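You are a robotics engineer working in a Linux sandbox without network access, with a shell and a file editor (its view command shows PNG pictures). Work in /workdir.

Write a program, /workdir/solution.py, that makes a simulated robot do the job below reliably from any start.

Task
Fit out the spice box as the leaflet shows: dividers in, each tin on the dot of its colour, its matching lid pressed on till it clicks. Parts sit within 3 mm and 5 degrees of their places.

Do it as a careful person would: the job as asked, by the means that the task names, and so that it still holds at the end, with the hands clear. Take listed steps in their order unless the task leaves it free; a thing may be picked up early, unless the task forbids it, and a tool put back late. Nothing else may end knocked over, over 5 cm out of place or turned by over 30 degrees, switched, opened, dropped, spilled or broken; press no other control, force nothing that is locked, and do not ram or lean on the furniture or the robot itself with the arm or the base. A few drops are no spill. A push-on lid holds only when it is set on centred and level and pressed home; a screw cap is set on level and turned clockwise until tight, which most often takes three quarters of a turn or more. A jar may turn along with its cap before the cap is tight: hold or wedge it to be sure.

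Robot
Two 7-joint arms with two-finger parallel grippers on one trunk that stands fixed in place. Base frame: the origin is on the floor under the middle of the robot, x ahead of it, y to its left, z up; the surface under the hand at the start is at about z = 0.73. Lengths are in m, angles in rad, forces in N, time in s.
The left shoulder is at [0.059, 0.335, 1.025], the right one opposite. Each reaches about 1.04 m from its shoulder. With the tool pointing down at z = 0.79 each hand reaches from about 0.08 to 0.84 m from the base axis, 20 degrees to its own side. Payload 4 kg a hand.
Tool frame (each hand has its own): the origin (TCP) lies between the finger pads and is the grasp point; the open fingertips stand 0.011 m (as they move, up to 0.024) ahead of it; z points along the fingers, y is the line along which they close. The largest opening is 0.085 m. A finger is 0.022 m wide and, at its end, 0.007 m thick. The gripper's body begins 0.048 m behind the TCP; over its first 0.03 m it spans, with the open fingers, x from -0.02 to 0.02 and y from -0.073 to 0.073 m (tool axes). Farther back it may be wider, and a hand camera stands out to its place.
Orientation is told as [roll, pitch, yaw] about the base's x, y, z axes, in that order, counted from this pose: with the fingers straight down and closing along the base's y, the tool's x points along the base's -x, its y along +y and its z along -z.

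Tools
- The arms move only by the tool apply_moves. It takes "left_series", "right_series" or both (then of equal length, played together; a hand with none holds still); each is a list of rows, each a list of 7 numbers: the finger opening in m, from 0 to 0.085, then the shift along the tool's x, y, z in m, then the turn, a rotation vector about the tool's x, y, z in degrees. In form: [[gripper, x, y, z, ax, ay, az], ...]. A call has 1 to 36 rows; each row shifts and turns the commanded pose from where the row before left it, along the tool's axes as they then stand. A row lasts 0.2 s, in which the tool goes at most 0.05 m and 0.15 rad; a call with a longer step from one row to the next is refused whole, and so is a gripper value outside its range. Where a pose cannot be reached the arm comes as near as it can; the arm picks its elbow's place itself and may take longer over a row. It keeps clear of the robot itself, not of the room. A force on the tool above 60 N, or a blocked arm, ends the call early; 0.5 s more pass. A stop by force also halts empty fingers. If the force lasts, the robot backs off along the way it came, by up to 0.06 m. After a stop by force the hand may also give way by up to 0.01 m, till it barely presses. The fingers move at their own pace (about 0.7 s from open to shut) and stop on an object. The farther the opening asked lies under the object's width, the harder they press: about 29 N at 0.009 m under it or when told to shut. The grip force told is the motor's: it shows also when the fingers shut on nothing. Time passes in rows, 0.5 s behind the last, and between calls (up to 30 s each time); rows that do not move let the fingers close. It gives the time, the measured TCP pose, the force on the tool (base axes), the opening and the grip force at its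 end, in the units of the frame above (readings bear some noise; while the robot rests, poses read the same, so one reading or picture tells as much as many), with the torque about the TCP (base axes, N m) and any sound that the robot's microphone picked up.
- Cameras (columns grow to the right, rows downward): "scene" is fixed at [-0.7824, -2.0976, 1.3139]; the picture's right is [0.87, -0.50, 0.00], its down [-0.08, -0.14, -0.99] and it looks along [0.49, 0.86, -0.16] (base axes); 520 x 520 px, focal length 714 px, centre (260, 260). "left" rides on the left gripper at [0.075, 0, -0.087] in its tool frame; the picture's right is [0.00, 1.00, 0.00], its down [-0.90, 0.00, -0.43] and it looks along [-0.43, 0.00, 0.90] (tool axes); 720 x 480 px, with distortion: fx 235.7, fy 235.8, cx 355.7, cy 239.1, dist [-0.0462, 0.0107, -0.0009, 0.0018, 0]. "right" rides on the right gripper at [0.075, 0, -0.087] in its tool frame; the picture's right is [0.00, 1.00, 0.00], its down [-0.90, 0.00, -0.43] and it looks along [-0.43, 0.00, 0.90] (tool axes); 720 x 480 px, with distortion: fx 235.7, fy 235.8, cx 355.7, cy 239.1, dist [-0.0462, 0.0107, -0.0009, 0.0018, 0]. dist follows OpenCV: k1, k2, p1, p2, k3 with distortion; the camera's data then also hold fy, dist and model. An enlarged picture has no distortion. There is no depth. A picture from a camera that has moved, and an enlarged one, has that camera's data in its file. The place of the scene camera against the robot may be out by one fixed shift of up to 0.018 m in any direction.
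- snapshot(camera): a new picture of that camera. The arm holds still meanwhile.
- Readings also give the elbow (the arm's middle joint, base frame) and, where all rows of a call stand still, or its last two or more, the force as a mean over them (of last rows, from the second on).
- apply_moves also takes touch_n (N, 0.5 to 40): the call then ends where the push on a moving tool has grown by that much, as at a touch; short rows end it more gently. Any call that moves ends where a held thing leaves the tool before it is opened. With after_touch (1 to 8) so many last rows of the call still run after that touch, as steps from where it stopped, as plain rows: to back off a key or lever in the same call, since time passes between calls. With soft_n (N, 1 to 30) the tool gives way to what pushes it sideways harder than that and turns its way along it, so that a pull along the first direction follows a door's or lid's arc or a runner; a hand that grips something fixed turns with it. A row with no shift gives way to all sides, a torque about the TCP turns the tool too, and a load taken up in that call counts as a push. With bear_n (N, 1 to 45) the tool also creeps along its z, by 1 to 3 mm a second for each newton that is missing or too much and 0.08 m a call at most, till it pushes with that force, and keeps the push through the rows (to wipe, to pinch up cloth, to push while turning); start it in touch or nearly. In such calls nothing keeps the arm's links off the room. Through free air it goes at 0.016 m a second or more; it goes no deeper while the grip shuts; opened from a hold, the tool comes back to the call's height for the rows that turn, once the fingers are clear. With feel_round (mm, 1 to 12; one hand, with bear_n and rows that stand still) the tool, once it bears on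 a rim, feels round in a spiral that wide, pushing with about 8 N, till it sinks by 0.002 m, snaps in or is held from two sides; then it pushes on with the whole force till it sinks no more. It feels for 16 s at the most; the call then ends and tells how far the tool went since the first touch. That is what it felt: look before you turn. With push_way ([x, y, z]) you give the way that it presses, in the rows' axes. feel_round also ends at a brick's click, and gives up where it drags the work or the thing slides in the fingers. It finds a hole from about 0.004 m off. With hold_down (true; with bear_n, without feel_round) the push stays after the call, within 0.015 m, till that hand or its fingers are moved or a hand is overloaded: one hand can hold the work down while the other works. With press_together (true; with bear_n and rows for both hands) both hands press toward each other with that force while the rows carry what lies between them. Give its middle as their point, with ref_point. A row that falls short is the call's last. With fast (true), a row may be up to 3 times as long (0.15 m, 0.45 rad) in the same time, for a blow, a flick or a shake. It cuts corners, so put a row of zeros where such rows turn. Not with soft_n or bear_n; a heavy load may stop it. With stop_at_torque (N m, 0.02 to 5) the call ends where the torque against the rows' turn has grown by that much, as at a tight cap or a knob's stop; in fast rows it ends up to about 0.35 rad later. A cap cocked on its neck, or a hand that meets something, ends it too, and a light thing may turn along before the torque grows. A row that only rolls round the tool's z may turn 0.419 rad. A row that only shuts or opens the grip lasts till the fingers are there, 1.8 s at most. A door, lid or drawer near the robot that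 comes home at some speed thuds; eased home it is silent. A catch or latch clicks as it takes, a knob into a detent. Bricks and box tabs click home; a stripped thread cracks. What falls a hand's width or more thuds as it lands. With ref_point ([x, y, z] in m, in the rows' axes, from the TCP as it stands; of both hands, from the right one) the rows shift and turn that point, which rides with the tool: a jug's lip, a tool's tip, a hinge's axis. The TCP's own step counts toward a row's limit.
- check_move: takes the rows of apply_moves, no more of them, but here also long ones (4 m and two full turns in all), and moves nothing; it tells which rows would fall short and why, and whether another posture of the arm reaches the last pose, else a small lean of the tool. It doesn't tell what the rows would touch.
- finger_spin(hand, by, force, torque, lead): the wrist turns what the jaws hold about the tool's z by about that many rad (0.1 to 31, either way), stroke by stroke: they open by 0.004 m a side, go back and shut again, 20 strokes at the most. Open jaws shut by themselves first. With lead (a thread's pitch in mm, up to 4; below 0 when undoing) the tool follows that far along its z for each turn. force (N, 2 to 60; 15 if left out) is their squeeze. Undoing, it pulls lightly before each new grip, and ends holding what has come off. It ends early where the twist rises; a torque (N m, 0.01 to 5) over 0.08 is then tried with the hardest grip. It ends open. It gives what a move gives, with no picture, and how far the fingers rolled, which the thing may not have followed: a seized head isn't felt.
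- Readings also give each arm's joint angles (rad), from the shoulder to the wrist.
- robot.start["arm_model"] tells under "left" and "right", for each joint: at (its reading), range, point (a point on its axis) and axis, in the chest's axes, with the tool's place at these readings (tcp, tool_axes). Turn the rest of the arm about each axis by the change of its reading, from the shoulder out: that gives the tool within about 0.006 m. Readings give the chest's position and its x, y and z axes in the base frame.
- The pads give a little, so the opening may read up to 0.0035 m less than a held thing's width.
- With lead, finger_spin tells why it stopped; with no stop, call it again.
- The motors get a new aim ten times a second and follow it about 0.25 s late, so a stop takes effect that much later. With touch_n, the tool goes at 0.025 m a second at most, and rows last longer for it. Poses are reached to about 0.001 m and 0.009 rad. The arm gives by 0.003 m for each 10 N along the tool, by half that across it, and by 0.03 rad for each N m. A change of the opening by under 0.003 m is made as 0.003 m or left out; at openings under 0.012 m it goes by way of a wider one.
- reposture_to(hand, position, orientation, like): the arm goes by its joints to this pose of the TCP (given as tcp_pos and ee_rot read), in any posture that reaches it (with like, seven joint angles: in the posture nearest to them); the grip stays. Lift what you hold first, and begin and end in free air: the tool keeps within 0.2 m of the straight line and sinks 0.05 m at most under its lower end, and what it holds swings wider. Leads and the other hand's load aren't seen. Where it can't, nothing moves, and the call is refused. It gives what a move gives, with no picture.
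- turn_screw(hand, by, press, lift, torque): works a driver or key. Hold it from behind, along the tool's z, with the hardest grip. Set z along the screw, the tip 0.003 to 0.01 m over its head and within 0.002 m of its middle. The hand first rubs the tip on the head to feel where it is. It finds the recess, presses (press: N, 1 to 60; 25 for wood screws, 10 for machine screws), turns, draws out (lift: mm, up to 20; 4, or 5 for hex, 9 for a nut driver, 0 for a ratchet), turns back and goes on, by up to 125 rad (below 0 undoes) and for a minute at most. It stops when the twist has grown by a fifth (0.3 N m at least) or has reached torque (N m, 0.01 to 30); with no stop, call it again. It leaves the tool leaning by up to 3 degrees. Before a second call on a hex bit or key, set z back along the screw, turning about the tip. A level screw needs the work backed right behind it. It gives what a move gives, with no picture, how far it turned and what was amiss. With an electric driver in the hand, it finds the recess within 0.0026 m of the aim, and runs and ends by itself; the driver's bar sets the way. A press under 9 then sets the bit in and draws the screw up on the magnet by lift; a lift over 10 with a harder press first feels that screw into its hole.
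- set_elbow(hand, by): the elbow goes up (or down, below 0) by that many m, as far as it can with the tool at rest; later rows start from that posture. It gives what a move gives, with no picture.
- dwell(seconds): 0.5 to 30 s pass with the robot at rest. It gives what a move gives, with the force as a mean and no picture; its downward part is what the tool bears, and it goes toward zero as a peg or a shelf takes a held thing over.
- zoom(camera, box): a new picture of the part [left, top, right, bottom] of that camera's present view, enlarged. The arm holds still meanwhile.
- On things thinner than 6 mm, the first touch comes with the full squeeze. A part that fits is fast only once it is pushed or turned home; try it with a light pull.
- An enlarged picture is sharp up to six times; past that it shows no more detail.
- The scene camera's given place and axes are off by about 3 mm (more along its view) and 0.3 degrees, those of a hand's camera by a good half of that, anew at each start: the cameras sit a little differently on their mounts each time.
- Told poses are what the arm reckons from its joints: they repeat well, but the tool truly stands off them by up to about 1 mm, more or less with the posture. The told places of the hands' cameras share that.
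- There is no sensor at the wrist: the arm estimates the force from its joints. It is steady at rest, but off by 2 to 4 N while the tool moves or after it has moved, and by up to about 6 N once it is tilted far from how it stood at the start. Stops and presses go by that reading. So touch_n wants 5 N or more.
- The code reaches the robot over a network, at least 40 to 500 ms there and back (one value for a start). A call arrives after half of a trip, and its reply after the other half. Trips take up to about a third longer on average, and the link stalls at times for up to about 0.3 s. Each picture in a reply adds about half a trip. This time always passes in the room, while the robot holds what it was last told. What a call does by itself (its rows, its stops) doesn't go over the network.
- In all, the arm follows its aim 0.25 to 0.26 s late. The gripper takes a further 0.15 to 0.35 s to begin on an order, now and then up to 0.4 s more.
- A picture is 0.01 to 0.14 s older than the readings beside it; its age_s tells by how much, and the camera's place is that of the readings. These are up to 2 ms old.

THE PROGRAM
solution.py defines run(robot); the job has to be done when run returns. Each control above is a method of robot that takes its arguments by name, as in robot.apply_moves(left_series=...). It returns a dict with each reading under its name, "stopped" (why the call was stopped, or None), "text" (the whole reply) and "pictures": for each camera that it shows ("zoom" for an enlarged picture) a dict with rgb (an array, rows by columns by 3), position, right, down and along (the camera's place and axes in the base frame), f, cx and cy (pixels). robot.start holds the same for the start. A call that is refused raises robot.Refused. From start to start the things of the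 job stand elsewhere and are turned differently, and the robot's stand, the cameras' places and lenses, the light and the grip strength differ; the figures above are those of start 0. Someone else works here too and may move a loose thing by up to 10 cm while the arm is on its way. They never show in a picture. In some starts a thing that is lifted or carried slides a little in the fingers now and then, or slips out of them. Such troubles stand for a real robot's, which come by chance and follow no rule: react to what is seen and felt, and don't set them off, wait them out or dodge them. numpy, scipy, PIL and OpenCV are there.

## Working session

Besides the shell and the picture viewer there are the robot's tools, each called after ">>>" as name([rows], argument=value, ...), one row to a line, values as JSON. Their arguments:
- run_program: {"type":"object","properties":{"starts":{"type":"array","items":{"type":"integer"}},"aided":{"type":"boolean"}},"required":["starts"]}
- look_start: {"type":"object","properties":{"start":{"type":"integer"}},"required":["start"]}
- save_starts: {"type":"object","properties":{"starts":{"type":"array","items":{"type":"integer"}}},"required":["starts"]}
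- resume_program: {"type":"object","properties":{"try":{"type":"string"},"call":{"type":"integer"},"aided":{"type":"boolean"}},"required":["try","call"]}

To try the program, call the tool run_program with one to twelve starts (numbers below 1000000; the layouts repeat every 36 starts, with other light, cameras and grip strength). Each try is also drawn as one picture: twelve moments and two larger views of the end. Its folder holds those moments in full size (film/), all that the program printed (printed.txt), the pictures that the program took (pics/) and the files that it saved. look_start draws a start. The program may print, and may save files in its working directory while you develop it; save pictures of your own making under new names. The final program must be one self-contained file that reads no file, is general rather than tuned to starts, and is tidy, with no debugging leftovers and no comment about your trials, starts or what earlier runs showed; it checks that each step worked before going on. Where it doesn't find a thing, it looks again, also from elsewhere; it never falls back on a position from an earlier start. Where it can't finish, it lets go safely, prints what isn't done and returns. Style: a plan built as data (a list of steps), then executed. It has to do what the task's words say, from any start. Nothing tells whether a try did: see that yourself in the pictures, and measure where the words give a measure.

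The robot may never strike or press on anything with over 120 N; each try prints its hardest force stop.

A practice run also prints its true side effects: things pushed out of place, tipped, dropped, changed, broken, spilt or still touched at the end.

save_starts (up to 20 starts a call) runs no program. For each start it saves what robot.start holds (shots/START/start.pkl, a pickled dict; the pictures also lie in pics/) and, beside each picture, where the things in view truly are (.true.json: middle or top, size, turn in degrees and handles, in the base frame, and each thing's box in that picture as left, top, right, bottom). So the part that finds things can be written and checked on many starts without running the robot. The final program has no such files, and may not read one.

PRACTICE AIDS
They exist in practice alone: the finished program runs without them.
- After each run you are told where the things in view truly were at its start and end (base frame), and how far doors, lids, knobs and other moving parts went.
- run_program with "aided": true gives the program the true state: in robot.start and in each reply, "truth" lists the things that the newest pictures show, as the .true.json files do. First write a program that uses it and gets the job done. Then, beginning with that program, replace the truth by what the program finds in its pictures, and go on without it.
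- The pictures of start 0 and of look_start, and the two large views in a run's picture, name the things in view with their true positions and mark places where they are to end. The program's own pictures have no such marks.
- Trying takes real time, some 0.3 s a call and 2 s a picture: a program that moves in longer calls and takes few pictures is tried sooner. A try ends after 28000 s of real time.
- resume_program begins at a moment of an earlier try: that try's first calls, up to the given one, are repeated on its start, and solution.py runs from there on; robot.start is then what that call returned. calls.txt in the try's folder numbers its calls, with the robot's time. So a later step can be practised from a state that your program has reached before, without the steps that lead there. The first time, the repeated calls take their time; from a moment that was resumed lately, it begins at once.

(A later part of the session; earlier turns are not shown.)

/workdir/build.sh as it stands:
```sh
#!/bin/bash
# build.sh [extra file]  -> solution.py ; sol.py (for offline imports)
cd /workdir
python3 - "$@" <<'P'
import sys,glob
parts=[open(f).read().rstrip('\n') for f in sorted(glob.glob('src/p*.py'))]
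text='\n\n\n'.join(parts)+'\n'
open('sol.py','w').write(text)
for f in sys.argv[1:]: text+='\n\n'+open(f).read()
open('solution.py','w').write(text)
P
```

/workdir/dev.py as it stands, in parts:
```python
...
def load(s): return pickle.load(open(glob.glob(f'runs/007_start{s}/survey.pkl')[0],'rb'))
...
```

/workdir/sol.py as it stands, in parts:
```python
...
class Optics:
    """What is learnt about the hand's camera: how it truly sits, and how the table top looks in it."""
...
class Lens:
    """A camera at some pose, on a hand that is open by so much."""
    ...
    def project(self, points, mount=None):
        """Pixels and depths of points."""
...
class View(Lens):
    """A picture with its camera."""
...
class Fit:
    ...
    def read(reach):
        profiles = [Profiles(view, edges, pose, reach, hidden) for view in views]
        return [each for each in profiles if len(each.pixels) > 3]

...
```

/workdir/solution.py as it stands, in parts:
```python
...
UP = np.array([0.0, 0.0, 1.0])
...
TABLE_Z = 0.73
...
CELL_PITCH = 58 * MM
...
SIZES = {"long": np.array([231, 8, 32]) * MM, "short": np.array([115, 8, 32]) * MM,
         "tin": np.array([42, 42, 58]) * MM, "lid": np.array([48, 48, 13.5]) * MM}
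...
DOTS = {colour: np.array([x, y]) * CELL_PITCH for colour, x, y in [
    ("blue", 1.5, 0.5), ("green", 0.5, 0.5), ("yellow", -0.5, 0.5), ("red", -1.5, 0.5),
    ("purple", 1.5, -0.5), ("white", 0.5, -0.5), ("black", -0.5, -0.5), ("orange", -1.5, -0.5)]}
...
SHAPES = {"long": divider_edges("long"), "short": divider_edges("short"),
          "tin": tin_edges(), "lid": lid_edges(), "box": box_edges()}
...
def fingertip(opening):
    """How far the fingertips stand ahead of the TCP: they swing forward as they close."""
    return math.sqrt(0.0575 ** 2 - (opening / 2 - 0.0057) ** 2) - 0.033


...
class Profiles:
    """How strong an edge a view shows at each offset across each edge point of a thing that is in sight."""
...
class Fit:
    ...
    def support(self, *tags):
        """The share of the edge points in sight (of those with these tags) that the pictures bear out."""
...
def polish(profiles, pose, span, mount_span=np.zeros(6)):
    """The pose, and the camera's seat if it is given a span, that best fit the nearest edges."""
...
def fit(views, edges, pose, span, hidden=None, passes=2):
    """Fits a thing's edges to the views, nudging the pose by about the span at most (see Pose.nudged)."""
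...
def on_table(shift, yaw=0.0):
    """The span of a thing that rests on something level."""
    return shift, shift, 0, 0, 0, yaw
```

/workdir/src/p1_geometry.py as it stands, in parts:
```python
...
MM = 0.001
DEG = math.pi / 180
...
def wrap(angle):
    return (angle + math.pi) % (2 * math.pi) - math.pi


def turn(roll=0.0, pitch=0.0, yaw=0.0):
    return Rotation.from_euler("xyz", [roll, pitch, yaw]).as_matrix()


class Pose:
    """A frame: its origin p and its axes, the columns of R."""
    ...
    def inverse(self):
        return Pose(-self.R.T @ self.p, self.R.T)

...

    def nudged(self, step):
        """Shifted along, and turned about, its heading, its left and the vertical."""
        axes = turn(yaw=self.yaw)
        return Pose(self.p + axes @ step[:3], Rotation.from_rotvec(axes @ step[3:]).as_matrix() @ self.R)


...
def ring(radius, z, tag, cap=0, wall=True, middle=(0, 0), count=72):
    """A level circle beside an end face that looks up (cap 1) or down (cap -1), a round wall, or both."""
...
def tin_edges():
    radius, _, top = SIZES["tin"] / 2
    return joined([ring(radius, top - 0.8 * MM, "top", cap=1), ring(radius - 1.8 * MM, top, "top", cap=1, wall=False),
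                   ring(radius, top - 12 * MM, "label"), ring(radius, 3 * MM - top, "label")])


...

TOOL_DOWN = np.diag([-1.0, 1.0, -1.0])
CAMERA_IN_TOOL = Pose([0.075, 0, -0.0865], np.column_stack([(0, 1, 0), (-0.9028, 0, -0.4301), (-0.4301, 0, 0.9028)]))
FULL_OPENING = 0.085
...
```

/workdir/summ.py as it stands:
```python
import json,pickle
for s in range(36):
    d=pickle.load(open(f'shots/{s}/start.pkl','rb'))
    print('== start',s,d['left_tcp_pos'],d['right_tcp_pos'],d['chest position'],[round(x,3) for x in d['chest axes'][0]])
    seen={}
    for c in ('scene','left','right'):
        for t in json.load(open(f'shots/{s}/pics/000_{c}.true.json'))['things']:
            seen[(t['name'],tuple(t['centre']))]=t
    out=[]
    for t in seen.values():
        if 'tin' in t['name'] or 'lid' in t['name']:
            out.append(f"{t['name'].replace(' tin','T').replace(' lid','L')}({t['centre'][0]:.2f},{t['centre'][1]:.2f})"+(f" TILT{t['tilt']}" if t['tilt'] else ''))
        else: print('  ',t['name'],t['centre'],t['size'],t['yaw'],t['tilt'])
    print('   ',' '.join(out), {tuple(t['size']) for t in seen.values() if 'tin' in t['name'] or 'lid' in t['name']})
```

```bash
cd /workdir; ls start0/pics runs runs/008_start1 view | head -120; nproc; free -g; python3 summ.py 2>/dev/null | head -60
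```

```text
runs:
002_start1
004_start0
005_start0
006_start0
007_start0
007_start1
007_start11
007_start13
007_start16
007_start18
007_start2
007_start22
007_start25
007_start3
007_start35
007_start7
008_start1

runs/008_start1:
blacktop.pkl
blacktop.png
cal0.pkl
cal0.png
cal1.pkl
cal1.png
cal2.pkl
cal2.png
cal3.pkl
cal3.png
cal4.pkl
cal4.png
calls.txt
film
film.png
lidtop.pkl
lidtop.png
longtop.pkl
longtop.png
longtop2.pkl
longtop2.png
pics
printed.txt
solution.py
tinobl.pkl
tinobl.png
whitetop.pkl
whitetop.png

start0/pics:
000_left.json
000_left.png
000_right.json
000_right.png
000_scene.json
000_scene.png

view:
a.png
b.png
2
               total        used        free      shared  buff/cache   available
Mem:               3           0           3           0           0           3
Swap:              0           0           0
== start 0 [0.4307, 0.5321, 1.0658] [0.3712, 0.062, 1.0044] [-0.0002, 0.0, 1.0251] [1.0, 0.0, 0.0]
   spice box [0.491, 0.35, 0.754] [0.248, 0.132, 0.048] 15.0 0
   long divider [0.672, 0.312, 0.754] [0.231, 0.008, 0.032] -92.0 0
   short divider [0.715, 0.384, 0.754] [0.115, 0.008, 0.032] -92.0 0
   short divider [0.741, 0.59, 0.746] [0.115, 0.008, 0.032] -82.0 0
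   short divider [0.632, 0.088, 0.746] [0.115, 0.008, 0.032] 86.0 0
    redT(0.57,0.73) yellowT(0.47,0.74) greenT(0.44,0.49) blueT(0.67,0.67) orangeT(0.53,0.52) blackT(0.31,0.56) whiteT(0.40,0.59) purpleT(0.64,0.59) redL(0.57,0.08) yellowL(0.74,0.10) greenL(0.40,0.10) {(0.042, 0.042, 0.058), (0.048, 0.048, 0.014)}
== start 1 [0.4318, 0.6039, 1.0677] [0.3734, 0.0463, 1.0697] [-0.0001, -0.0001, 1.0247] [1.0, 0.0, 0.0]
   spice box [0.565, 0.29, 0.754] [0.248, 0.132, 0.048] -90.0 0
   long divider [0.681, 0.3, 0.754] [0.231, 0.008, 0.032] -90.0 0
   short divider [0.721, 0.374, 0.754] [0.115, 0.008, 0.032] -90.0 0
   short divider [0.721, 0.226, 0.754] [0.115, 0.008, 0.032] -90.0 0
   short divider [0.729, 0.05, 0.746] [0.115, 0.008, 0.032] 81.0 0
    redT(0.62,0.58) yellowT(0.59,0.68) greenT(0.40,0.34) blueT(0.58,0.48) orangeT(0.74,0.48) blackT(0.32,0.67) whiteT(0.34,0.46) purpleT(0.50,0.67) redL(0.49,0.07) yellowL(0.63,0.11) greenL(0.63,-0.09) {(0.042, 0.042, 0.058), (0.048, 0.048, 0.014)}
== start 2 [0.4107, 0.5655, 1.0886] [0.3726, 0.053, 1.0114] [-0.0001, -0.0001, 1.0247] [1.0, 0.0, 0.0]
   spice box [0.498, 0.295, 0.754] [0.248, 0.132, 0.048] 173.0 0
   long divider [0.674, 0.347, 0.754] [0.231, 0.008, 0.032] -89.0 0
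   short divider [0.742, 0.584, 0.746] [0.115, 0.008, 0.032] -58.0 0
   short divider [0.535, 0.459, 0.746] [0.115, 0.008, 0.032] 153.0 0
   short divider [0.754, 0.349, 0.754] [0.115, 0.008, 0.032] -89.0 0
    redT(0.63,0.74) yellowT(0.63,0.58) greenT(0.33,0.56) blueT(0.49,0.55) orangeT(0.41,0.57) blackT(0.52,0.71) whiteT(0.42,0.45) purpleT(0.72,0.68) redL(0.58,-0.09) yellowL(0.51,0.17) greenL(0.41,0.16) {(0.042, 0.042, 0.058), (0.048, 0.048, 0.014)}
== start 3 [0.437, 0.589, 1.0881] [0.4515, 0.0865, 1.0419] [-0.0, 0.0002, 1.0247] [1.0, 0.0, 0.0]
   spice box [0.455, 0.351, 0.754] [0.248, 0.132, 0.048] -91.0 0
   long divider [0.681, 0.3, 0.754] [0.231, 0.008, 0.032] -90.0 0
   short divider [0.596, 0.239, 0.746] [0.115, 0.008, 0.032] -109.0 0
   short divider [0.527, 0.149, 0.746] [0.115, 0.008, 0.032] 95.0 0
   short divider [0.761, 0.3, 0.754] [0.115, 0.008, 0.032] -90.0 0
    redT(0.64,0.74) yellowT(0.73,0.65) greenT(0.41,0.52) blueT(0.69,0.48) orangeT(0.57,0.48) blackT(0.49,0.61) whiteT(0.62,0.35) purpleT(0.39,0.71) redL(0.56,-0.07) yellowL(0.62,0.04) greenL(0.58,0.13) {(0.042, 0.042, 0.058), (0.048, 0.048, 0.014)}
== start 4 [0.4587, 0.5966, 1.075] [0.3769, 0.016, 1.0639] [-0.0001, -0.0002, 1.0248] [1.0, 0.0, 0.0]
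   spice box [0.561, 0.35, 0.754] [0.248, 0.132, 0.048] -90.0 0
   long divider [0.667, 0.359, 0.754] [0.231, 0.008, 0.032] -92.0 0
   short divider [0.75, 0.671, 0.746] [0.115, 0.008, 0.032] 6.0 0
   short divider [0.728, 0.094, 0.746] [0.115, 0.008, 0.032] -95.0 0
   short divider [0.746, 0.355, 0.754] [0.115, 0.008, 0.032] -92.0 0
    redT(0.54,0.63) yellowT(0.64,0.60) greenT(0.42,0.41) blueT(0.53,0.70) orangeT(0.64,0.74) blackT(0.41,0.50) whiteT(0.43,0.73) purpleT(0.54,0.54) redL(0.55,0.03) yellowL(0.31,0.18) greenL(0.58,0.12) {(0.042, 0.042, 0.058), (0.048, 0.048, 0.014)}
== start 5 [0.4507, 0.4363, 1.0433] [0.3708, 0.062, 1.0698] [-0.0, 0.0, 1.0249] [1.0, 0.0, 0.0]
   spice box [0.567, 0.293, 0.754] [0.248, 0.132, 0.048] -90.0 0
   long divider [0.669, 0.331, 0.754] [0.231, 0.008, 0.032] -90.0 0
   short divider [0.613, 0.605, 0.746] [0.115, 0.008, 0.032] 68.0 0
   short divider [0.456, 0.064, 0.746] [0.115, 0.008, 0.032] -8.0 0
   short divider [0.749, 0.331, 0.754] [0.115, 0.008, 0.032] -90.0 0
    redT(0.55,0.47) yellowT(0.64,0.78) greenT(0.38,0.45) blueT(0.45,0.41) orangeT(0.81,0.64) blackT(0.74,0.55) whiteT(0.48,0.70) purpleT(0.54,0.61) redL(0.42,0.28) yellowL(0.71,0.10) greenL(0.47,0.12) {(0.042, 0.042, 0.058), (0.048, 0.048, 0.014)}
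== start 6 [0.4538, 0.6295, 0.9895] [0.3755, 0.0206, 1.0739] [0.0001, -0.0001, 1.0249] [1.0, 0.0, 0.0]
   spice box [0.577, 0.306, 0.754] [0.248, 0.132, 0.048] -92.0 0
   long divider [0.681, 0.3, 0.754] [0.231, 0.008, 0.032] -90.0 0
   short divider [0.721, 0.374, 0.754] [0.115, 0.008, 0.032] -90.0 0
   short divider [0.721, 0.226, 0.754] [0.115, 0.008, 0.032] -90.0 0
   short divider [0.752, 0.057, 0.746] [0.115, 0.008, 0.032] 114.0 0
    redT(0.50,0.50) yellowT(0.35,0.56) greenT(0.54,0.72) blueT(0.77,0.57) orangeT(0.45,0.61) blackT(0.42,0.74) whiteT(0.68,0.49) purpleT(0.58,0.55) redL(0.67,0.03) yellowL(0.43,0.21) greenL(0.65,0.12) {(0.042, 0.042, 0.058), (0.048, 0.048, 0.014)}
== start 7 [0.4614, 0.5948, 1.0236] [0.3767, -0.0068, 1.0393] [0.0, 0.0001, 1.025] [1.0, 0.0, 0.0]
   spice box [0.485, 0.278, 0.754] [0.248, 0.132, 0.048] -15.0 0
   long divider [0.781, 0.3, 0.754] [0.231, 0.008, 0.032] -90.0 0
   short divider [0.884, 0.627, 0.746] [0.115, 0.008, 0.032] 9.0 0
   short divider [0.68, 0.114, 0.746] [0.115, 0.008, 0.032] -93.0 0
   short divider [0.706, 0.254, 0.746] [0.115, 0.008, 0.032] 109.0 0
    redT(0.49,0.43) yellowT(0.67,0.41) greenT(0.61,0.48) blueT(0.65,0.56) orangeT(0.75,0.62) blackT(0.79,0.70) whiteT(0.74,0.50) purpleT(0.43,0.59) redL(0.42,0.05) yellowL(0.76,0.11) greenL(0.75,-0.09) {(0.042, 0.042, 0.058), (0.048, 0.048, 0.014)}
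== start 8 [0.3706, 0.5708, 1.0856] [0.3685, 0.0729, 0.9807] [0.0, 0.0002, 1.0249] [1.0, 0.0, 0.0]
   spice box [0.561, 0.4, 0.754] [0.248, 0.132, 0.048] -90.0 0
   long divider [0.681, 0.4, 0.754] [0.231, 0.008, 0.032] -90.0 0
   short divider [0.606, 0.591, 0.746] [0.115, 0.008, 0.032] 32.0 0
```

View /workdir/start0/pics/000_left.png

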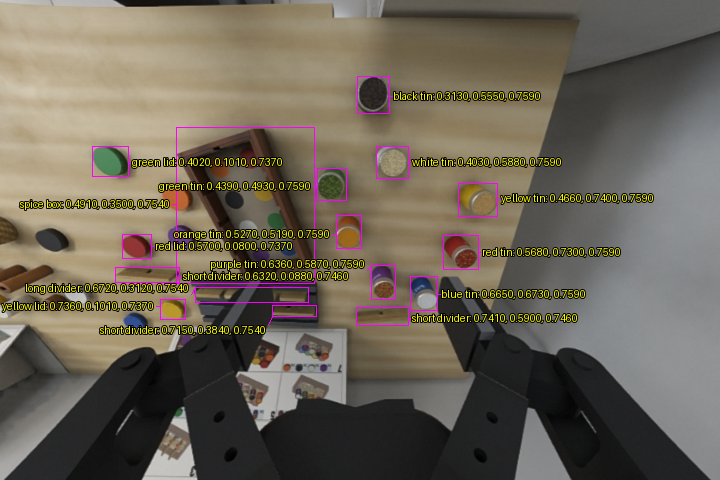

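```bash
cd /workdir; cat > src/p4_arm.py <<'EOF'
# ---------------------------------------------------------------- the arms

class Setback(Exception):
    """A move or a check did not go as it should."""


def tool_axes(spin, lean=(0.0, 0.0)):
    """The tool pointing down, turned about the vertical, then with its fingers leaning out along x and y."""
    return Rotation.from_rotvec([lean[1], -lean[0], 0]).as_matrix() @ turn(yaw=spin) @ TOOL_DOWN


def spin_and_lean(axes):
    aside = np.linalg.norm(axes[:2, 2])
    lean = axes[:2, 2] / max(aside, 1e-9) * math.atan2(aside, -axes[2, 2])
    return Pose(R=TOOL_DOWN @ tool_axes(0, lean).T @ axes @ TOOL_DOWN).yaw, lean


class Hand:
    """One arm with its gripper and camera.  goal is the pose it was last told, pose the one it reads."""

    def __init__(self, robot, side):
        self.robot, self.side = robot, side
        self.mirror = 1 if side == "left" else -1
        self.shoulder = SHOULDER * [1, self.mirror, 1]
        self.optics, self.offset = Optics(), np.zeros(3)
        self.take_in(robot.start)
        self.goal, self.grip = self.pose, FULL_OPENING

    def take_in(self, reply):
        position, angles, self.opening, force, joints = (
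            reply[f"{self.side}_{name}"] for name in ("tcp_pos", "ee_rot", "gripper_width", "wrist_force", "joint angles"))
        self.pose = Pose(position + self.offset, turn(*angles) @ TOOL_DOWN)
        self.force, self.wrist_angle, self.reply = np.array(force), self.mirror * joints[6], reply

    def bearing(self, point):
        return math.atan2(*(point - self.shoulder)[1::-1])

    def stance(self, pose, wrist_angle=0.0):
        """Position, spin and lean, with the spin counted so that the wrist is nearest to the given angle."""
        spin, lean = spin_and_lean(pose.R)
        middle = self.bearing(pose.p) - math.pi - wrist_angle
        return np.r_[pose.p, middle + wrap(spin - middle), lean]

    def within_reach(self, pose):
        wrist = pose([0, 0, -WRIST_TO_TCP])
        wrist_angle = wrap(self.bearing(wrist) - math.pi - spin_and_lean(pose.R)[0])
        return WRIST_RANGE[0] < np.linalg.norm(wrist - self.shoulder) < WRIST_RANGE[1] and abs(wrist_angle) < WRIST_TURN

    def rows(self, targets, step):
        """Rows that lead from the goal through the targets."""
        rows, at, start = [], self.goal, self.stance(self.goal, self.wrist_angle)
        for end in map(self.stance, targets):
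            change = end - start
            count = math.ceil(max(np.linalg.norm(change[:3]) / step, np.linalg.norm(change[3:]) / TURN_STEP, 1))
            for stance in np.linspace(start, end, count + 1)[1:]:
                pose = Pose(stance[:3], tool_axes(stance[3], stance[4:]))
                row, at = at.inverse() @ pose, pose
                rows.append([self.grip, *row.p.tolist(), *Rotation.from_matrix(row.R).as_rotvec(degrees=True).tolist()])
            start = end
        return rows

    def move(self, *targets, step=0.045, rest=0, **guards):
        """Goes through the targets and rests for some rows; tells why it was stopped, if it was."""
        rows = self.rows(targets, step) + [[self.grip, 0, 0, 0, 0, 0, 0]] * rest
        for first in range(0, len(rows), 36):
            reply = self.robot.apply_moves(**{f"{self.side}_series": rows[first:first + 36]}, **guards)
            self.take_in(reply)
            if reply["stopped"]:
                self.goal = self.pose
                return reply["stopped"]
        self.goal = targets[-1] if targets else self.goal
        return None

    def set_grip(self, opening):
        self.grip = float(np.clip(opening, 0, FULL_OPENING))
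        self.move(rest=3)

    def look(self, points=None):
        """A picture of the whole view, or an enlarged one of the part of it that holds these points."""
        if points is None:
            picture = self.robot.snapshot(camera=self.side)["pictures"][self.side]
        else:
            pixels, _ = self.lens().project(points)
            middle = (pixels.max(0) + pixels.min(0)) / 2
            half = np.clip(np.max((pixels.max(0) - middle + 12) / [360, 240]), 0.2, 1) * np.array([360, 240])
            middle = np.clip(middle, half, [720, 480] - half)
            box = np.rint([*(middle - half), *(middle + half)]).astype(int).tolist()
            picture = self.robot.zoom(camera=self.side, box=box)["pictures"]["zoom"]
        view = View(picture, self.opening, self.optics)
        self.offset = self.offset + view.tool.p - self.pose.p
        self.pose = view.tool
        return view

    def lens(self, pose=None):
        camera = self.robot.start["pictures"][self.side]
        return Lens(camera, (pose or self.pose) @ CAMERA_IN_TOOL, self.opening, self.optics)
EOF
python3 - <<'EOF'
import re
p='/workdir/src/p1_geometry.py'
s=open(p).read()
s=s.replace('''TOOL_DOWN = np.diag''','''SHOULDER = np.array([0.06, 0.33, 1.025])
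WRIST_TO_TCP = 0.3095
WRIST_RANGE = (0.26, 0.715)
WRIST_TURN = 150 * DEG
TURN_STEP = 0.11
TOOL_DOWN = np.diag''')
s=s.replace('''ring(radius - 1.8 * MM, top, "top", cap=1, wall=False),
                   ring(radius, top - 12 * MM, "label"), ring(radius, 3 * MM - top, "label")])''','''ring(radius - 1.6 * MM, top, "top", cap=1, wall=False),
                   ring(radius, top - 14 * MM, "label"), ring(radius, 2 * MM - top, "label")])''')
s=s.replace('''    def nudged(self, step):''','''    def shifted(self, shift):
        return Pose(self.p + shift, self.R)

    def nudged(self, step):''')
open(p,'w').write(s)
EOF
python3 - <<'EOF'
import json
print(json.load(open('/workdir/shots/1/pics/000_left.true.json'))[:2] if isinstance(json.load(open('/workdir/shots/1/pics/000_left.true.json')),list) else json.load(open('/workdir/shots/1/pics/000_left.true.json')))
EOF
./build.sh; python3 -c "
from sol import *
for sp,l in [(0.3,(0.2,-0.1)),(-2.5,(0,0)),(1,(0.5,0.9))]:
    R=tool_axes(sp,l); print(spin_and_lean(R), R[:,2])
"; cat runs/008_start1/solution.py | tail -50
```

```text
{'time_s': 0.0, 'things': [{'name': 'spice box', 'centre': [0.565, 0.29, 0.754], 'size': [0.248, 0.132, 0.048], 'yaw': -90.0, 'tilt': 0, 'foot_top_z': [0.73, 0.778], 'box': [113, 211, 268, 283]}, {'name': 'long divider', 'centre': [0.681, 0.3, 0.754], 'size': [0.231, 0.008, 0.032], 'yaw': -90.0, 'tilt': 0, 'foot_top_z': [0.738, 0.77], 'box': [161, 290, 241, 302]}, {'name': 'short divider', 'centre': [0.721, 0.374, 0.754], 'size': [0.115, 0.008, 0.032], 'yaw': -90.0, 'tilt': 0, 'foot_top_z': [0.738, 0.77], 'box': [275, 306, 281, 317]}, {'name': 'short divider', 'centre': [0.721, 0.226, 0.754], 'size': [0.115, 0.008, 0.032], 'yaw': -90.0, 'tilt': 0, 'foot_top_z': [0.738, 0.77], 'box': [161, 304, 218, 316]},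 {'name': 'short divider', 'centre': [0.729, 0.05, 0.746], 'size': [0.115, 0.008, 0.032], 'yaw': 81.0, 'tilt': 0, 'foot_top_z': [0.73, 0.762], 'box': [90, 298, 151, 317]}, {'name': 'red tin', 'centre': [0.618, 0.582, 0.759], 'size': [0.042, 0.042, 0.058], 'yaw': 154.0, 'tilt': 0, 'foot_top_z': [0.73, 0.788], 'box': [334, 257, 357, 290]}, {'name': 'yellow tin', 'centre': [0.593, 0.676, 0.759], 'size': [0.042, 0.042, 0.058], 'yaw': 32.0, 'tilt': 0, 'foot_top_z': [0.73, 0.788], 'box': [381, 246, 407, 279]}, {'name': 'green tin', 'centre': [0.403, 0.34, 0.759], 'size': [0.042, 0.042, 0.058], 'yaw': 145.0, 'tilt': 0, 'foot_top_z': [0.73, 0.788], 'box': [171, 147, 218, 178]}, {'name': 'blue tin', 'centre': [0.577, 0.478, 0.759], 'size': [0.042, 0.042, 0.058], 'yaw': -97.0, 'tilt': 0, 'foot_top_z': [0.73, 0.788], 'box': [276, 238, 305, 271]}, {'name': 'orange tin', 'centre': [0.74, 0.482, 0.759], 'size': [0.042, 0.042, 0.058], 'yaw': 100.0, 'tilt': 0, 'foot_top_z': [0.73, 0.788], 'box': [290, 303, 314, 335]}, {'name': 'black tin', 'centre': [0.324, 0.673, 0.759], 'size': [0.042, 0.042, 0.058], 'yaw': -100.0, 'tilt': 0, 'foot_top_z': [0.73, 0.788], 'box': [387, 85, 422, 121]}, {'name': 'white tin', 'centre': [0.339, 0.461, 0.759], 'size': [0.042, 0.042, 0.058], 'yaw': -27.0, 'tilt': 0, 'foot_top_z': [0.73, 0.788], 'box': [240, 98, 281, 133]}, {'name': 'purple tin', 'centre': [0.498, 0.665, 0.759], 'size': [0.042, 0.042, 0.058], 'yaw': -157.0, 'tilt': 0, 'foot_top_z': [0.73, 0.788], 'box': [378, 200, 406, 233]}, {'name': 'red lid', 'centre': [0.494, 0.069, 0.737], 'size': [0.048, 0.048, 0.014], 'yaw': 23.0, 'tilt': 0, 'foot_top_z': [0.73, 0.743], 'box': [66, 198, 100, 223]}, {'name': 'yellow lid', 'centre': [0.626, 0.109, 0.737], 'size': [0.048, 0.048, 0.014], 'yaw': -117.0, 'tilt':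 0, 'foot_top_z': [0.73, 0.743], 'box': [117, 258, 139, 280]}, {'name': 'green lid', 'centre': [0.633, -0.086, 0.737], 'size': [0.048, 0.048, 0.014], 'yaw': 143.0, 'tilt': 0, 'foot_top_z': [0.73, 0.743], 'box': [32, 260, 64, 282]}]}
(0.3, array([ 0.2, -0.1])) [ 0.1983375  -0.09916875 -0.97510399]
(-2.5, array([0., 0.])) [ 0.  0. -1.]
(1.0, array([0.5, 0.9])) [ 0.4162319   0.74921742 -0.51519342]
    def still(s,n=2,g=None):
        if g is not None: s.g=g
        d=s.r.apply_moves(**{s.side+'_series':[[s.g,0,0,0,0,0,0]]*n}); s.read(d); return d
    def show(s,tag=''):
        print(tag,'p',s.p,'e',np.round(np.degrees(s.e),2),'w',s.width,'F',s.F,'q',s.q,'stop',s.d['stopped'],'t',s.d['clock'])
def extra(d):
    ks=[k for k in d if not k.startswith(('left_','right_','chest')) and k not in('text','stopped','clock','pictures','truth') and 'joints allow' not in k]
    return {k:d[k] for k in ks},[l for l in d['text'].split('\n') if not l.startswith(('left_','right_','chest','clock')) and 'joints allow' not in l]
def save(name,pic):
    cv2.imwrite(name+'.png',pic['rgb'][...,::-1])
    pickle.dump(pic,open(name+'.pkl','wb'))
def proj_raw(cam,P):
    P=np.atleast_2d(P)-cam['position']; z=P@cam['along']; x=P@cam['right']/z; y=P@cam['down']/z
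    if 'dist' in cam:
        k1,k2,p1,p2,k3=cam['dist']; r2=x*x+y*y; k=1+k1*r2+k2*r2*r2+k3*r2**3
        x,y=x*k+2*p1*x*y+p2*(r2+2*x*x),y*k+p1*(r2+2*y*y)+2*p2*x*y
    return np.c_[cam['cx']+cam['f']*x,cam['cy']+cam.get('fy',cam['f'])*y]
def snap(a,name,box=None):
    if box is None: d=a.r.snapshot(camera=a.side); pic=d['pictures'][a.side]
    else: d=a.r.zoom(camera=a.side,box=box); pic=d['pictures']['zoom']
    pic=dict(pic); pic['tcp']=a.p.copy(); pic['R']=a.R.copy(); pic['truth']=d.get('truth'); pic['width']=a.width; save(name,pic); return d
def camnow(a):
    c=dict(a.r.start['pictures'][a.side]); c['position']=a.p+a.R@CAM
    c['right']=a.R@[0,1,0]; c['down']=a.R@[-.9028,0,-.43]; c['along']=a.R@[-.43,0,.9028]; return c
def zoom_at(a,P,half,name):
    c=camnow(a); u=proj_raw(c,P)[0]; h=half*c['f']/((np.array(P)-c['position'])@c['along'])
    box=[max(0,u[0]-h*1.5),max(0,u[1]-h),min(720,u[0]+h*1.5),min(480,u[1]+h)]
    snap(a,name,[int(b) for b in box])
def over(L,P,h,yaw,pitch=0,back=0):
    R=pose_R(np.radians([0,pitch,yaw])); f=-np.array([np.cos(np.radians(yaw)),np.sin(np.radians(yaw)),0])
    L.go(np.array(P)+[0,0,h]+f*back-R@CAM,yaw,pitch,wait=2)
def run(robot):
    L=Arm(robot,'left'); R=Arm(robot,'right')
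    R.go([0.30,-0.42,1.08],-70)
    T={t['name']:t for t in robot.start['truth']}
    b=T['spice box']['centre'][:2]+[0.738]
    for i,(yaw,h) in enumerate([(-90,0.19),(-180,0.28),(-270,0.19),(-225,0.24),(-135,0.24)]):
        over(L,b,h,yaw,0,0.01); zoom_at(L,b,0.135,f'cal{i}')
    for n in ('white tin','black tin'):
        t=T[n]['centre'][:2]+[0.788]
        over(L,t,0.15,-135); zoom_at(L,t,0.03,n.split()[0]+'top')
    over(L,t,0.15,-135,0,0.12); zoom_at(L,np.array(t)-[0,0,.02],0.04,'tinobl')
    t=T['red lid']['centre'][:2]+[0.7435]
    over(L,t,0.2,-200); over(L,t,0.16,-200); zoom_at(L,t,0.03,'lidtop')
    t=T['long divider']['centre'][:2]+[0.77]
    over(L,t,0.2,-180); over(L,t,0.15,-180); zoom_at(L,t,0.085,'longtop'); zoom_at(L,t,0.03,'longtop2')
    over(L,t,0.2,-180,0,-0.2);  zoom_at(L,np.array(t),0.085,'longobl')
    snap(L,'open')
    L.still(6,0.048); snap(L,'half')
    L.still(6,0.008); snap(L,'shut')
```

```bash
cd /workdir; cat > x1.py <<'EOF'
import pickle, time
np.set_printoptions(precision=2, suppress=True, linewidth=160)
def news(h):
    return [l for l in h.reply['text'].split('\n') if not l.startswith(('left_','right_','chest','clock')) and 'joints allow' not in l]
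def say(h,tag,ref=None):
    r=ref or h.goal
    print(f"{tag}: t={h.reply['clock']:.1f} z={h.pose.p[2]*1000:.1f} err={(h.pose.p-r.p)*1000} rot={Rotation.from_matrix(h.pose.R@r.R.T).as_rotvec(degrees=True)} w={h.opening*1000:.1f} F={h.force} g={h.reply['left_grasp_force']} {news(h)}")
N=[0]
def keep(v,name):
    N[0]+=1; d=dict(v.data); d['opening']=v.opening; d['mount']=(v.optics.mount.p,v.optics.mount.R)
    pickle.dump(d,open(f'{N[0]:02d}_{name}.pkl','wb')); cv2.imwrite(f'{N[0]:02d}_{name}.png',v.data['rgb'][...,::-1]); return v
def over(h,P,height,spin):
    R=tool_axes(spin); h.move(Pose(np.array(P)+height*UP-R@CAMERA_IN_TOOL.p,R),rest=2)
def trim(h,target,n=4):
    for i in range(n):
        dp=target.p-h.pose.p; dr=Rotation.from_matrix(target.R@h.pose.R.T).as_rotvec()
        if np.linalg.norm(dp[:2])<0.3*MM and np.linalg.norm(dr)<0.15*DEG: break
        h.move(Pose(h.goal.p+0.7*dp,Rotation.from_rotvec(0.7*dr).as_matrix()@h.goal.R),rest=2)
    say(h,f'  trim{i}',target)
def run(robot):
    L=Hand(robot,'left'); R=Hand(robot,'right')
    R.move(Pose([0.30,-0.42,1.08],tool_axes(-70*DEG)))
    T={}
    for t in robot.start['truth']: T.setdefault(t['name'],[]).append(Pose(t['centre'],turn(yaw=t['yaw']*DEG)))
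    box=T['spice box'][0]; box.p[2]=TABLE_Z
    views=[]
    for yaw,hh in [(-90,0.19),(-180,0.28),(-270,0.19)]:
        over(L,box.p,hh,yaw*DEG); views.append(L.look(box(SHAPES['box'].points)))
    f=fit(views,SHAPES['box'],box,on_table(4*MM,2*DEG))
    for reach in (3,1.5,.7):
        pr=[Profiles(v,SHAPES['box'],f.pose,reach*MM) for v in views]
        f.pose,L.optics.mount=polish(pr,f.pose,np.array(on_table(3*MM,1*DEG)),np.r_[[2*MM]*3,[0.2*DEG]*3])
    box=fit(views,SHAPES['box'],f.pose,on_table(MM,.3*DEG)).pose
    print('box',box.p*1000,box.yaw/DEG,'mount',L.optics.mount.p*1000,Rotation.from_matrix(L.optics.mount.R).as_rotvec(degrees=True))
    def job(kind,P,target,spin,spin2,depth,off=0,name=''):
        size=SIZES[kind]; print('==',kind,name)
        L.grip=min(size[1]+0.018,0.085)
        over(L,P.p,0.19,spin); v=keep(L.look(P(SHAPES[kind].points)),kind+'_top')
        f=fit([v],SHAPES[kind],P,on_table(3*MM,2*DEG if kind in('long','short') else 0)); P=f.pose; print('  fit',P.p*1000,P.yaw/DEG,f.support())
        if kind in('long','short'): spin=P.yaw+round((spin-P.yaw)/math.pi)*math.pi
        G=Pose(P([off,0,size[2]/2-depth+fingertip(size[1])]),tool_axes(spin))
        L.move(Pose([*G.p[:2],L.goal.p[2]],G.R),G.shifted(0.03*UP),G,rest=2); trim(L,G)
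        L.set_grip(size[1]-0.010); say(L,'  shut',G)
        held=L.pose.inverse()@P; print('  held',held.p*1000); held.p[1]=0
        v=keep(L.look(P(SHAPES[kind].points)),kind+'_shut')
        L.move(L.goal.shifted(0.02*UP),step=0.01); L.move(Pose([*G.p[:2],0.9],G.R),rest=2); say(L,'  lifted')
        v=keep(L.look((L.pose@held)(SHAPES[kind].points)),kind+'_held')
        if kind in('tin','lid'):
            target=Pose(target.p,turn(yaw=spin2-spin)@P.R)
        else:
            held=Pose(held.p,np.round(held.R))
            cands=[target@Pose(R=turn(yaw=a)) for a in (0,math.pi)]
            target=min(cands,key=lambda c:abs(wrap(spin_and_lean((c@held.inverse()).R)[0]-spin2)))
        E=target@held.inverse()
        up={'long':0.037,'short':0.037,'tin':0.037,'lid':0.02}[kind]
        L.move(Pose([*E.p[:2],0.9],E.R),E.shifted(up*UP),rest=2); trim(L,E.shifted(up*UP))
        keep(L.look(),kind+'_hover')
        s=L.move(L.goal.shifted(-(up+0.003)*UP),step=0.003,touch_n=6); say(L,'  down '+str(s),E)
        L.move(rest=3); say(L,'  rest',E)
        if kind=='lid':
            for i in range(8):
                s=L.move(L.goal.shifted(-0.0015*UP),rest=2); say(L,'  press '+str(s),E)
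                if L.force[2]>32: break
            keep(L.look(),kind+'_pressed')
        L.set_grip(size[1]+0.008); say(L,'  open',E)
        L.move(Pose([*E.p[:2],0.9],L.goal.R))
        return target
    X=lambda x,y,z,yaw=0: box@Pose([x,y,z],turn(yaw=yaw))
    job('long',T['long divider'][0],X(0,0,0.032),-90*DEG,-90*DEG,0.018)
    for P,x in zip(T['short divider'],(-1,0,1)):
        job('short',P,X(x*CELL_PITCH,0,0.032,math.pi/2),-90*DEG,-180*DEG,0.018,off=0.022)
    for c in ('green','red','yellow'):
        job('tin',T[c+' tin'][0],X(*DOTS[c],0.016+0.029),-135*DEG,-135*DEG,0.02,name=c)
    for c in ('red','yellow'):
        job('lid',T[c+' lid'][0],X(*DOTS[c],0.016+0.058+0.00675-0.008),-135*DEG,-135*DEG,0.011,name=c)
    over(L,box.p,0.22,-180*DEG); keep(L.look(box(SHAPES['box'].points)),'end')
EOF
./build.sh x1.py; python3 -m py_compile solution.py
```

```text
(no output)
```

>>> run_program(starts=[1], aided=true)

```text
start 1: the program ran to its end; ended at 340 s after 219 calls; force stops 0; side effects: none; picture: runs/009_start1/film.png
truly, at the start (base frame, m): spice box middle [0.565, 0.29, 0.754], turned -90.0 degrees; long divider middle [0.681, 0.3, 0.754], turned -90.0 degrees; short divider middle [0.721, 0.374, 0.754], turned -90.0 degrees; short divider middle [0.721, 0.226, 0.754], turned -90.0 degrees; short divider middle [0.729, 0.05, 0.746], turned 81.0 degrees; red tin middle [0.618, 0.582, 0.759], turned 154.0 degrees; yellow tin middle [0.593, 0.676, 0.759], turned 32.0 degrees; green tin middle [0.403, 0.34, 0.759], turned 145.0 degrees; blue tin middle [0.577, 0.478, 0.759], turned -97.0 degrees; orange tin middle [0.74, 0.482, 0.759], turned 100.0 degrees; black tin middle [0.324, 0.673, 0.759], turned -100.0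 degrees; white tin middle [0.339, 0.461, 0.759], turned -27.0 degrees; purple tin middle [0.498, 0.665, 0.759], turned -157.0 degrees; red lid middle [0.494, 0.069, 0.737], turned 23.0 degrees; yellow lid middle [0.626, 0.109, 0.737], turned -117.0 degrees; green lid middle [0.633, -0.086, 0.737], turned 143.0 degrees
truly, at the end (base frame, m): spice box middle [0.565, 0.29, 0.754], turned -90.0 degrees; long divider middle [0.565, 0.29, 0.762], turned -90.0 degrees; short divider middle [0.565, 0.348, 0.762], turned -180.0 degrees; short divider middle [0.565, 0.29, 0.762], turned -180.0 degrees; short divider middle [0.723, 0.038, 0.746], turned 82.0 degrees; red tin middle [0.595, 0.378, 0.775], turned 154.0 degrees; yellow tin middle [0.596, 0.319, 0.775], turned 32.0 degrees; green tin middle [0.598, 0.251, 0.788], turned 113.0 degrees; blue tin middle [0.577, 0.478, 0.759], turned -97.0 degrees; orange tin middle [0.74, 0.482, 0.759], turned 100.0 degrees; white tin middle [0.339, 0.461, 0.759], turned -27.0 degrees; red lid middle [0.596, 0.378, 0.802], turned 23.0 degrees; yellow lid middle [0.597, 0.319, 0.802], turned -119.0 degrees; green lid middle [0.633, -0.086, 0.737], turned 143.0 degrees; blue lid middle [0.335, 0.209, 0.737], turned 66.0 degrees; orange lid middle [0.385, 0.046, 0.737], turned -40.0 degrees
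 rot=[ 0.08 -0.08 -0.06] w=48.3 F=[-0.9 -1.5  8.2] g=26.5 []
  press None: t=288.7 z=818.9 err=[ 0.8  -0.02 -1.54] rot=[ 0.08 -0.08 -0.06] w=48.3 F=[-1.4 -1.6 10. ] g=26.0 []
  press None: t=290.0 z=818.9 err=[ 1.3   0.18 -1.54] rot=[ 0.08 -0.08 -0.06] w=48.3 F=[-2.5 -1.7 13.2] g=26.3 []
  press None: t=291.3 z=818.9 err=[ 1.6  -0.02 -1.54] rot=[ 0.16 -0.24  0.06] w=48.3 F=[-2.7 -0.8 14.5] g=26.4 []
  press None: t=292.6 z=818.5 err=[ 1.7  -0.02 -1.94] rot=[ 0.2  -0.36 -0.06] w=48.3 F=[-2.  -0.8 15.9] g=27.1 []
  press None: t=294.0 z=816.8 err=[ 2.2  -0.22 -3.64] rot=[ 0.2  -0.36  0.06] w=48.3 F=[-2.2 -0.9 16. ] g=27.0 []
  open: t=296.9 z=817.3 err=[ 1.53 -0.11 -3.19] rot=[ 0.2  -0.36 -0.06] w=56.4 F=[ 0.3 -0.9 -1.6] g=0.1 []
== lid yellow
  fit [625.08 108.38 737.  ] -117.0 0.9861111111111112
  trim1: t=304.8 z=755.0 err=[-0.15  0.12  0.76] rot=[0.   0.   0.13] w=66.5 F=[-0.1 -1.3 -0.6] g=0.0 []
  shut: t=306.7 z=754.9 err=[-0.15  0.12  0.66] rot=[0.   0.   0.13] w=48.1 F=[-0.3 -1.4 -0.5] g=25.9 []
  held [ 0.02  0.19 17.92]
  lifted: t=310.1 z=900.5 err=[ 1.08 -0.17  0.5 ] rot=[0.   0.   0.13] w=48.1 F=[-0.4 -0.5  0. ] g=25.2 []
  trim3: t=318.3 z=841.6 err=[ 0.28 -0.75  0.93] rot=[ 0.36 -0.2  -0.11] w=48.1 F=[-0.4 -0.9 -0.6] g=24.7 []
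  down None: t=321.0 z=819.9 err=[ 0.15 -0.18 -0.78] rot=[ 0.28 -0.12 -0.17] w=48.1 F=[-1.7 -1.1  3.7] g=25.8 []
  rest: t=322.3 z=819.9 err=[ 0.45 -0.28 -0.78] rot=[ 0.28 -0.12 -0.17] w=48.1 F=[-1.5 -0.8  3.8] g=25.2 []
  press None: t=323.6 z=819.9 err=[ 0.65 -0.48 -0.78] rot=[ 0.28 -0.12 -0.17] w=48.1 F=[-2.2 -1.1  5.4] g=26.3 []
  press None: t=324.9 z=819.8 err=[ 1.05 -0.38 -0.88] rot=[ 0.28 -0.28 -0.11] w=48.1 F=[-3.3 -0.7  8.7] g=26.0 []
  press None: t=326.2 z=819.7 err=[ 1.15 -0.28 -0.98] rot=[ 0.28 -0.45 -0.12] w=48.1 F=[-2.8 -1.  10.1] g=25.7 []
  press None: t=327.5 z=819.4 err=[ 1.65 -0.08 -1.28] rot=[ 0.37 -0.53 -0.  ] w=48.1 F=[-3.9 -1.1 13.3] g=25.3 []
  press None: t=328.9 z=819.4 err=[ 2.15  0.02 -1.28] rot=[ 0.37 -0.53 -0.12] w=48.1 F=[-4.5 -1.2 14.9] g=25.3 []
  press None: t=330.2 z=818.7 err=[ 2.45 -0.18 -1.98] rot=[ 0.45 -0.69 -0.  ] w=48.1 F=[-3.8 -0.7 16.2] g=25.6 []
  press None: t=331.5 z=817.4 err=[ 2.75  0.02 -3.28] rot=[ 0.45 -0.69 -0.  ] w=48.1 F=[-4.  -0.7 16. ] g=25.6 []
  press None: t=332.8 z=815.9 err=[ 3.15  0.22 -4.78] rot=[ 0.45 -0.69 -0.  ] w=48.1 F=[-3.8 -0.6 15.3] g=24.8 []
  open: t=335.8 z=816.2 err=[ 2.69 -0.35 -4.51] rot=[ 0.45 -0.69 -0.  ] w=56.4 F=[-1.4 -1.1 -0.7] g=0.0 []
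```

```bash
cd /workdir/runs/009_start1; grep -v lifted printed.txt | cut -c1-210 | head -62; ls | tr '\n' ' '
```

```text
box [563.84 289.92 730.  ] -89.73786438380155 mount [-0.6   0.37 -2.02] [ 0.2  -0.12 -0.05]
== long 
  fit [680.14 300.13 754.  ] -90.00572007747913 0.8142857142857143
  trim3: t=31.5 z=776.4 err=[ 0.14  0.   -0.03] rot=[-0.   -0.23 -0.01] w=26.0 F=[-0.6 -1.5 -0.2] g=0.1 []
  shut: t=33.2 z=776.3 err=[ 0.14  0.   -0.13] rot=[ 0.11  0.29 -0.01] w=8.0 F=[-0.7 -1.8  0. ] g=28.7 []
  held [-0.05 -0.03 22.35]
  trim3: t=44.4 z=821.6 err=[-0.17  0.56  0.23] rot=[-0.4   0.23  0.24] w=8.0 F=[ 0.2 -1.3 -1.5] g=28.9 []
  down stopped in row 14 (left hand): the force on the tool changed by as much as was asked; the commanded pose now lies on the row's line, as far along as the tool got: t=48.6 z=783.9 err=[ 0.15  0.01 -0.42] r
  rest: t=49.9 z=783.9 err=[ 0.15  0.01 -0.42] rot=[-0.    0.06  0.13] w=8.0 F=[ 0.3 -1.2 -0.5] g=28.8 []
  open: t=51.6 z=783.9 err=[ 0.15  0.01 -0.42] rot=[-0.    0.06  0.13] w=16.1 F=[ 0.4 -1.  -0.6] g=0.0 []
== short 
  fit [720.04 373.5  754.  ] -89.98304514689633 1.0
  trim3: t=63.0 z=776.2 err=[-0.13 -0.08 -0.32] rot=[ 0.4  -0.11 -0.14] w=26.5 F=[ 0.1 -1.5  0.4] g=0.1 []
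  shut: t=65.0 z=776.2 err=[-0.13 -0.08 -0.32] rot=[ 0.4  -0.11 -0.14] w=8.0 F=[ 0.  -1.3  0.3] g=28.5 []
  held [21.93  0.03 22.31]
  trim3: t=78.5 z=821.7 err=[ 0.05 -0.25  0.38] rot=[ 0.12 -0.29  0.06] w=8.0 F=[ 0.5 -0.9 -1.1] g=29.0 []
  down stopped in row 14 (left hand): the force on the tool changed by as much as was asked; the commanded pose now lies on the row's line, as far along as the tool got: t=82.7 z=784.1 err=[ 0.08 -0.33 -0.17] r
  rest: t=84.0 z=784.1 err=[ 0.08 -0.33 -0.17] rot=[ 0.12 -0.29  0.06] w=8.0 F=[-0.4 -0.5 -0.5] g=29.1 []
  open: t=85.8 z=784.1 err=[ 0.08 -0.33 -0.17] rot=[ 0.12 -0.29  0.06] w=16.1 F=[-0.2 -0.7 -0.7] g=0.0 []
== short 
  fit [720.05 225.84 754.  ] -89.97383734622602 1.0
  trim3: t=99.1 z=776.6 err=[-0.31  0.39  0.14] rot=[-0.11 -0.11 -0.32] w=26.0 F=[ 0.2 -1.7  0.5] g=0.1 []
  shut: t=101.1 z=776.7 err=[-0.31  0.39  0.24] rot=[-0.11 -0.11 -0.32] w=8.0 F=[ 0.2 -1.7  0.5] g=29.0 []
  held [21.65  0.14 22.67]
  trim3: t=114.7 z=821.3 err=[ 0.24 -0.04 -0.39] rot=[0.29 0.17 0.06] w=8.0 F=[ 0.2 -1.2  0.2] g=28.8 []
  down None: t=118.6 z=784.8 err=[0.26 0.28 0.15] rot=[0.4  0.12 0.  ] w=8.0 F=[-0.9  0.7  5.2] g=28.8 []
  rest: t=119.9 z=784.8 err=[0.36 0.28 0.15] rot=[0.4  0.12 0.  ] w=8.0 F=[-0.8  0.5  5. ] g=28.9 []
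  open: t=121.9 z=784.9 err=[0.36 0.28 0.25] rot=[0.29 0.12 0.06] w=16.1 F=[ 0.6  0.3 -1.2] g=0.1 []
== short 
  fit [727.97  49.92 746.  ] 80.52294489235179 0.7783873850003058
  trim3: t=136.8 z=767.8 err=[-0.58 -0.51 -0.71] rot=[-0.4   0.07  0.07] w=30.4 F=[-0.4 -1.1  3.2] g=0.1 []
  shut: t=142.9 z=768.0 err=[-0.68 -0.71 -0.51] rot=[0.16 0.26 0.18] w=27.6 F=[ 0.3 -1.1  3.3] g=15.8 []
  held [-21.23   0.59  21.92]
  trim3: t=156.4 z=821.2 err=[-0.73  0.18  0.26] rot=[-0.06 -0.11  0.12] w=0.0 F=[ 0.2 -2.  -0.5] g=22.0 []
  down None: t=160.3 z=780.5 err=[-0.69  0.64 -3.45] rot=[-0.06 -0.11  0.12] w=0.0 F=[ 0.2 -1.1  0.2] g=21.9 []
  rest: t=161.6 z=780.7 err=[-0.59  0.64 -3.25] rot=[-0.06 -0.11  0.12] w=0.0 F=[ 0.3 -1.2  0.2] g=22.1 []
  open: t=163.3 z=780.7 err=[-0.59  0.64 -3.25] rot=[-0.06 -0.11  0.12] w=16.1 F=[ 0.  -1.3  0.1] g=0.1 []
== tin green
  fit [401.61 338.2  759.  ] 145.0 0.9828571428571429
  trim3: t=174.8 z=790.6 err=[-0.86  0.4   0.21] rot=[ 0.2  0.2 -0.1] w=60.0 F=[-0.1 -0.1 -1.6] g=0.0 []
  shut: t=176.6 z=790.8 err=[-0.76  0.4   0.41] rot=[ 0.2  0.2 -0.1] w=42.1 F=[-0.3 -0.5 -0.7] g=25.6 []
  held [ 0.26  0.98 31.84]
  trim3: t=188.2 z=844.1 err=[-0.42  0.23  0.24] rot=[-0.12  0.04  0.17] w=42.1 F=[-0.2 -0.5 -1.1] g=25.7 []
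  down stopped in row 5 (left hand): the force on the tool changed by as much as was asked; the commanded pose now lies on the row's line, as far along as the tool got: t=190.2 z=838.4 err=[ 0.09  0.04 31.58] r
  rest: t=191.6 z=838.4 err=[ 0.09 -0.06 31.58] rot=[-0.12  0.04  0.17] w=42.1 F=[-0.2 -1.2 -0.6] g=25.2 []
  open: t=193.3 z=838.4 err=[ 0.19 -0.06 31.58] rot=[-0.12  0.04  0.17] w=50.8 F=[ 0.2 -1.4 -0.8] g=0.7 []
== tin red
  fit [617.05 580.82 759.  ] 154.0 1.0
  trim3: t=204.5 z=790.3 err=[ 0.29  0.17 -0.15] rot=[0.28 0.2  0.01] w=59.6 F=[ 0.6 -1.8 -1.5] g=0.0 []
  shut: t=206.2 z=790.7 err=[0.29 0.47 0.25] rot=[0.28 0.2  0.01] w=42.1 F=[ 0.6 -2.  -0.8] g=25.9 []
  held [-0.57  0.31 31.67]
  trim2: t=215.2 z=843.3 err=[-0.22 -0.06 -0.36] rot=[0.08 0.   0.  ] w=42.1 F=[ 0.7 -2.2 -1.2] g=25.8 []
  down stopped in row 14 (left hand): the force on the tool changed by as much as was asked; the commanded pose now lies on the row's line, as far along as the tool got: t=219.5 z=807.0 err=[-0.7  -0.61  0.29] 
  rest: t=220.8 z=807.0 err=[-0.7  -0.61  0.29] rot=[0.08 0.   0.  ] w=42.1 F=[ 0.2 -1.7  0. ] g=26.1 []
  open: t=222.5 z=807.0 err=[-0.7  -0.61  0.29] rot=[0.08 0.   0.  ] w=50.8 F=[ 0.2 -1.8 -0.1] g=0.0 []
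== tin yellow
  fit [591.92 674.64 759.  ] 31.999999999999993 1.0
  trim3: t=233.8 z=790.0 err=[ 0.22 -0.2  -0.4 ] rot=[ 0.08 -0.08  0.01] w=60.7 F=[-0.1 -1.3 -1.3] g=0.0 []
  shut: t=235.5 z=790.3 err=[ 0.42 -0.   -0.1 ] rot=[-0.32 -0.08 -0.05] w=41.2 F=[ 0.1 -1.  -0.3] g=24.9 []
  held [-0.2  -0.46 31.33]
  trim3: t=247.6 z=842.9 err=[ 0.58 -0.53 -0.39] rot=[ 0.    0.24 -0.4 ] w=41.2 F=[-0.4 -1.8 -1.4] g=24.2 []
  down stopped in row 14 (left hand): the force on the tool changed by as much as was asked; the commanded pose now lies on the row's line, as far along as the tool got: t=251.8 z=806.6 err=[0.29 0.03 0.26] rot
01_long_top.pkl 01_long_top.png 02_long_shut.pkl 02_long_shut.png 03_long_held.pkl 03_long_held.png 04_long_hover.pkl 04_long_hover.png 05_short_top.pkl 05_short_top.png 06_short_shut.pkl 06_short_shut.png 07_short_held.pkl 07_short_held.png 08_short_hover.pkl 08_short_hover.png 09_short_top.pkl 09_short_top.png 10_short_shut.pkl 10_short_shut.png 11_short_held.pkl 11_short_held.png 12_short_hover.pkl 12_short_hover.png 13_short_top.pkl 13_short_top.png 14_short_shut.pkl 14_short_shut.png 15_short_held.pkl 15_short_held.png 16_short_hover.pkl 16_short_hover.png 17_tin_top.pkl 17_tin_top.png 18_tin_shut.pkl 18_tin_shut.png 19_tin_held.pkl 19_tin_held.png 20_tin_hover.pkl 20_tin_hover.png 21_tin_top.pkl 21_tin_top.png 22_tin_shut.pkl 22_tin_shut.png 23_tin_held.pkl 23_tin_held.png 24_tin_hover.pkl 24_tin_hover.png 25_tin_top.pkl 25_tin_top.png 26_tin_shut.pkl 26_tin_shut.png 27_tin_held.pkl 27_tin_held.png 28_tin_hover.pkl 28_tin_hover.png 29_lid_top.pkl 29_lid_top.png 30_lid_shut.pkl 30_lid_shut.png 31_lid_held.pkl 31_lid_held.png 32_lid_hover.pkl 32_lid_hover.png 33_lid_pressed.pkl 33_lid_pressed.png 34_lid_top.pkl 34_lid_top.png 35_lid_shut.pkl 35_lid_shut.png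 36_lid_held.pkl 36_lid_held.png 37_lid_hover.pkl 37_lid_hover.png 38_lid_pressed.pkl 38_lid_pressed.png 39_end.pkl 39_end.png calls.txt film film.png pics printed.txt solution.py 
```

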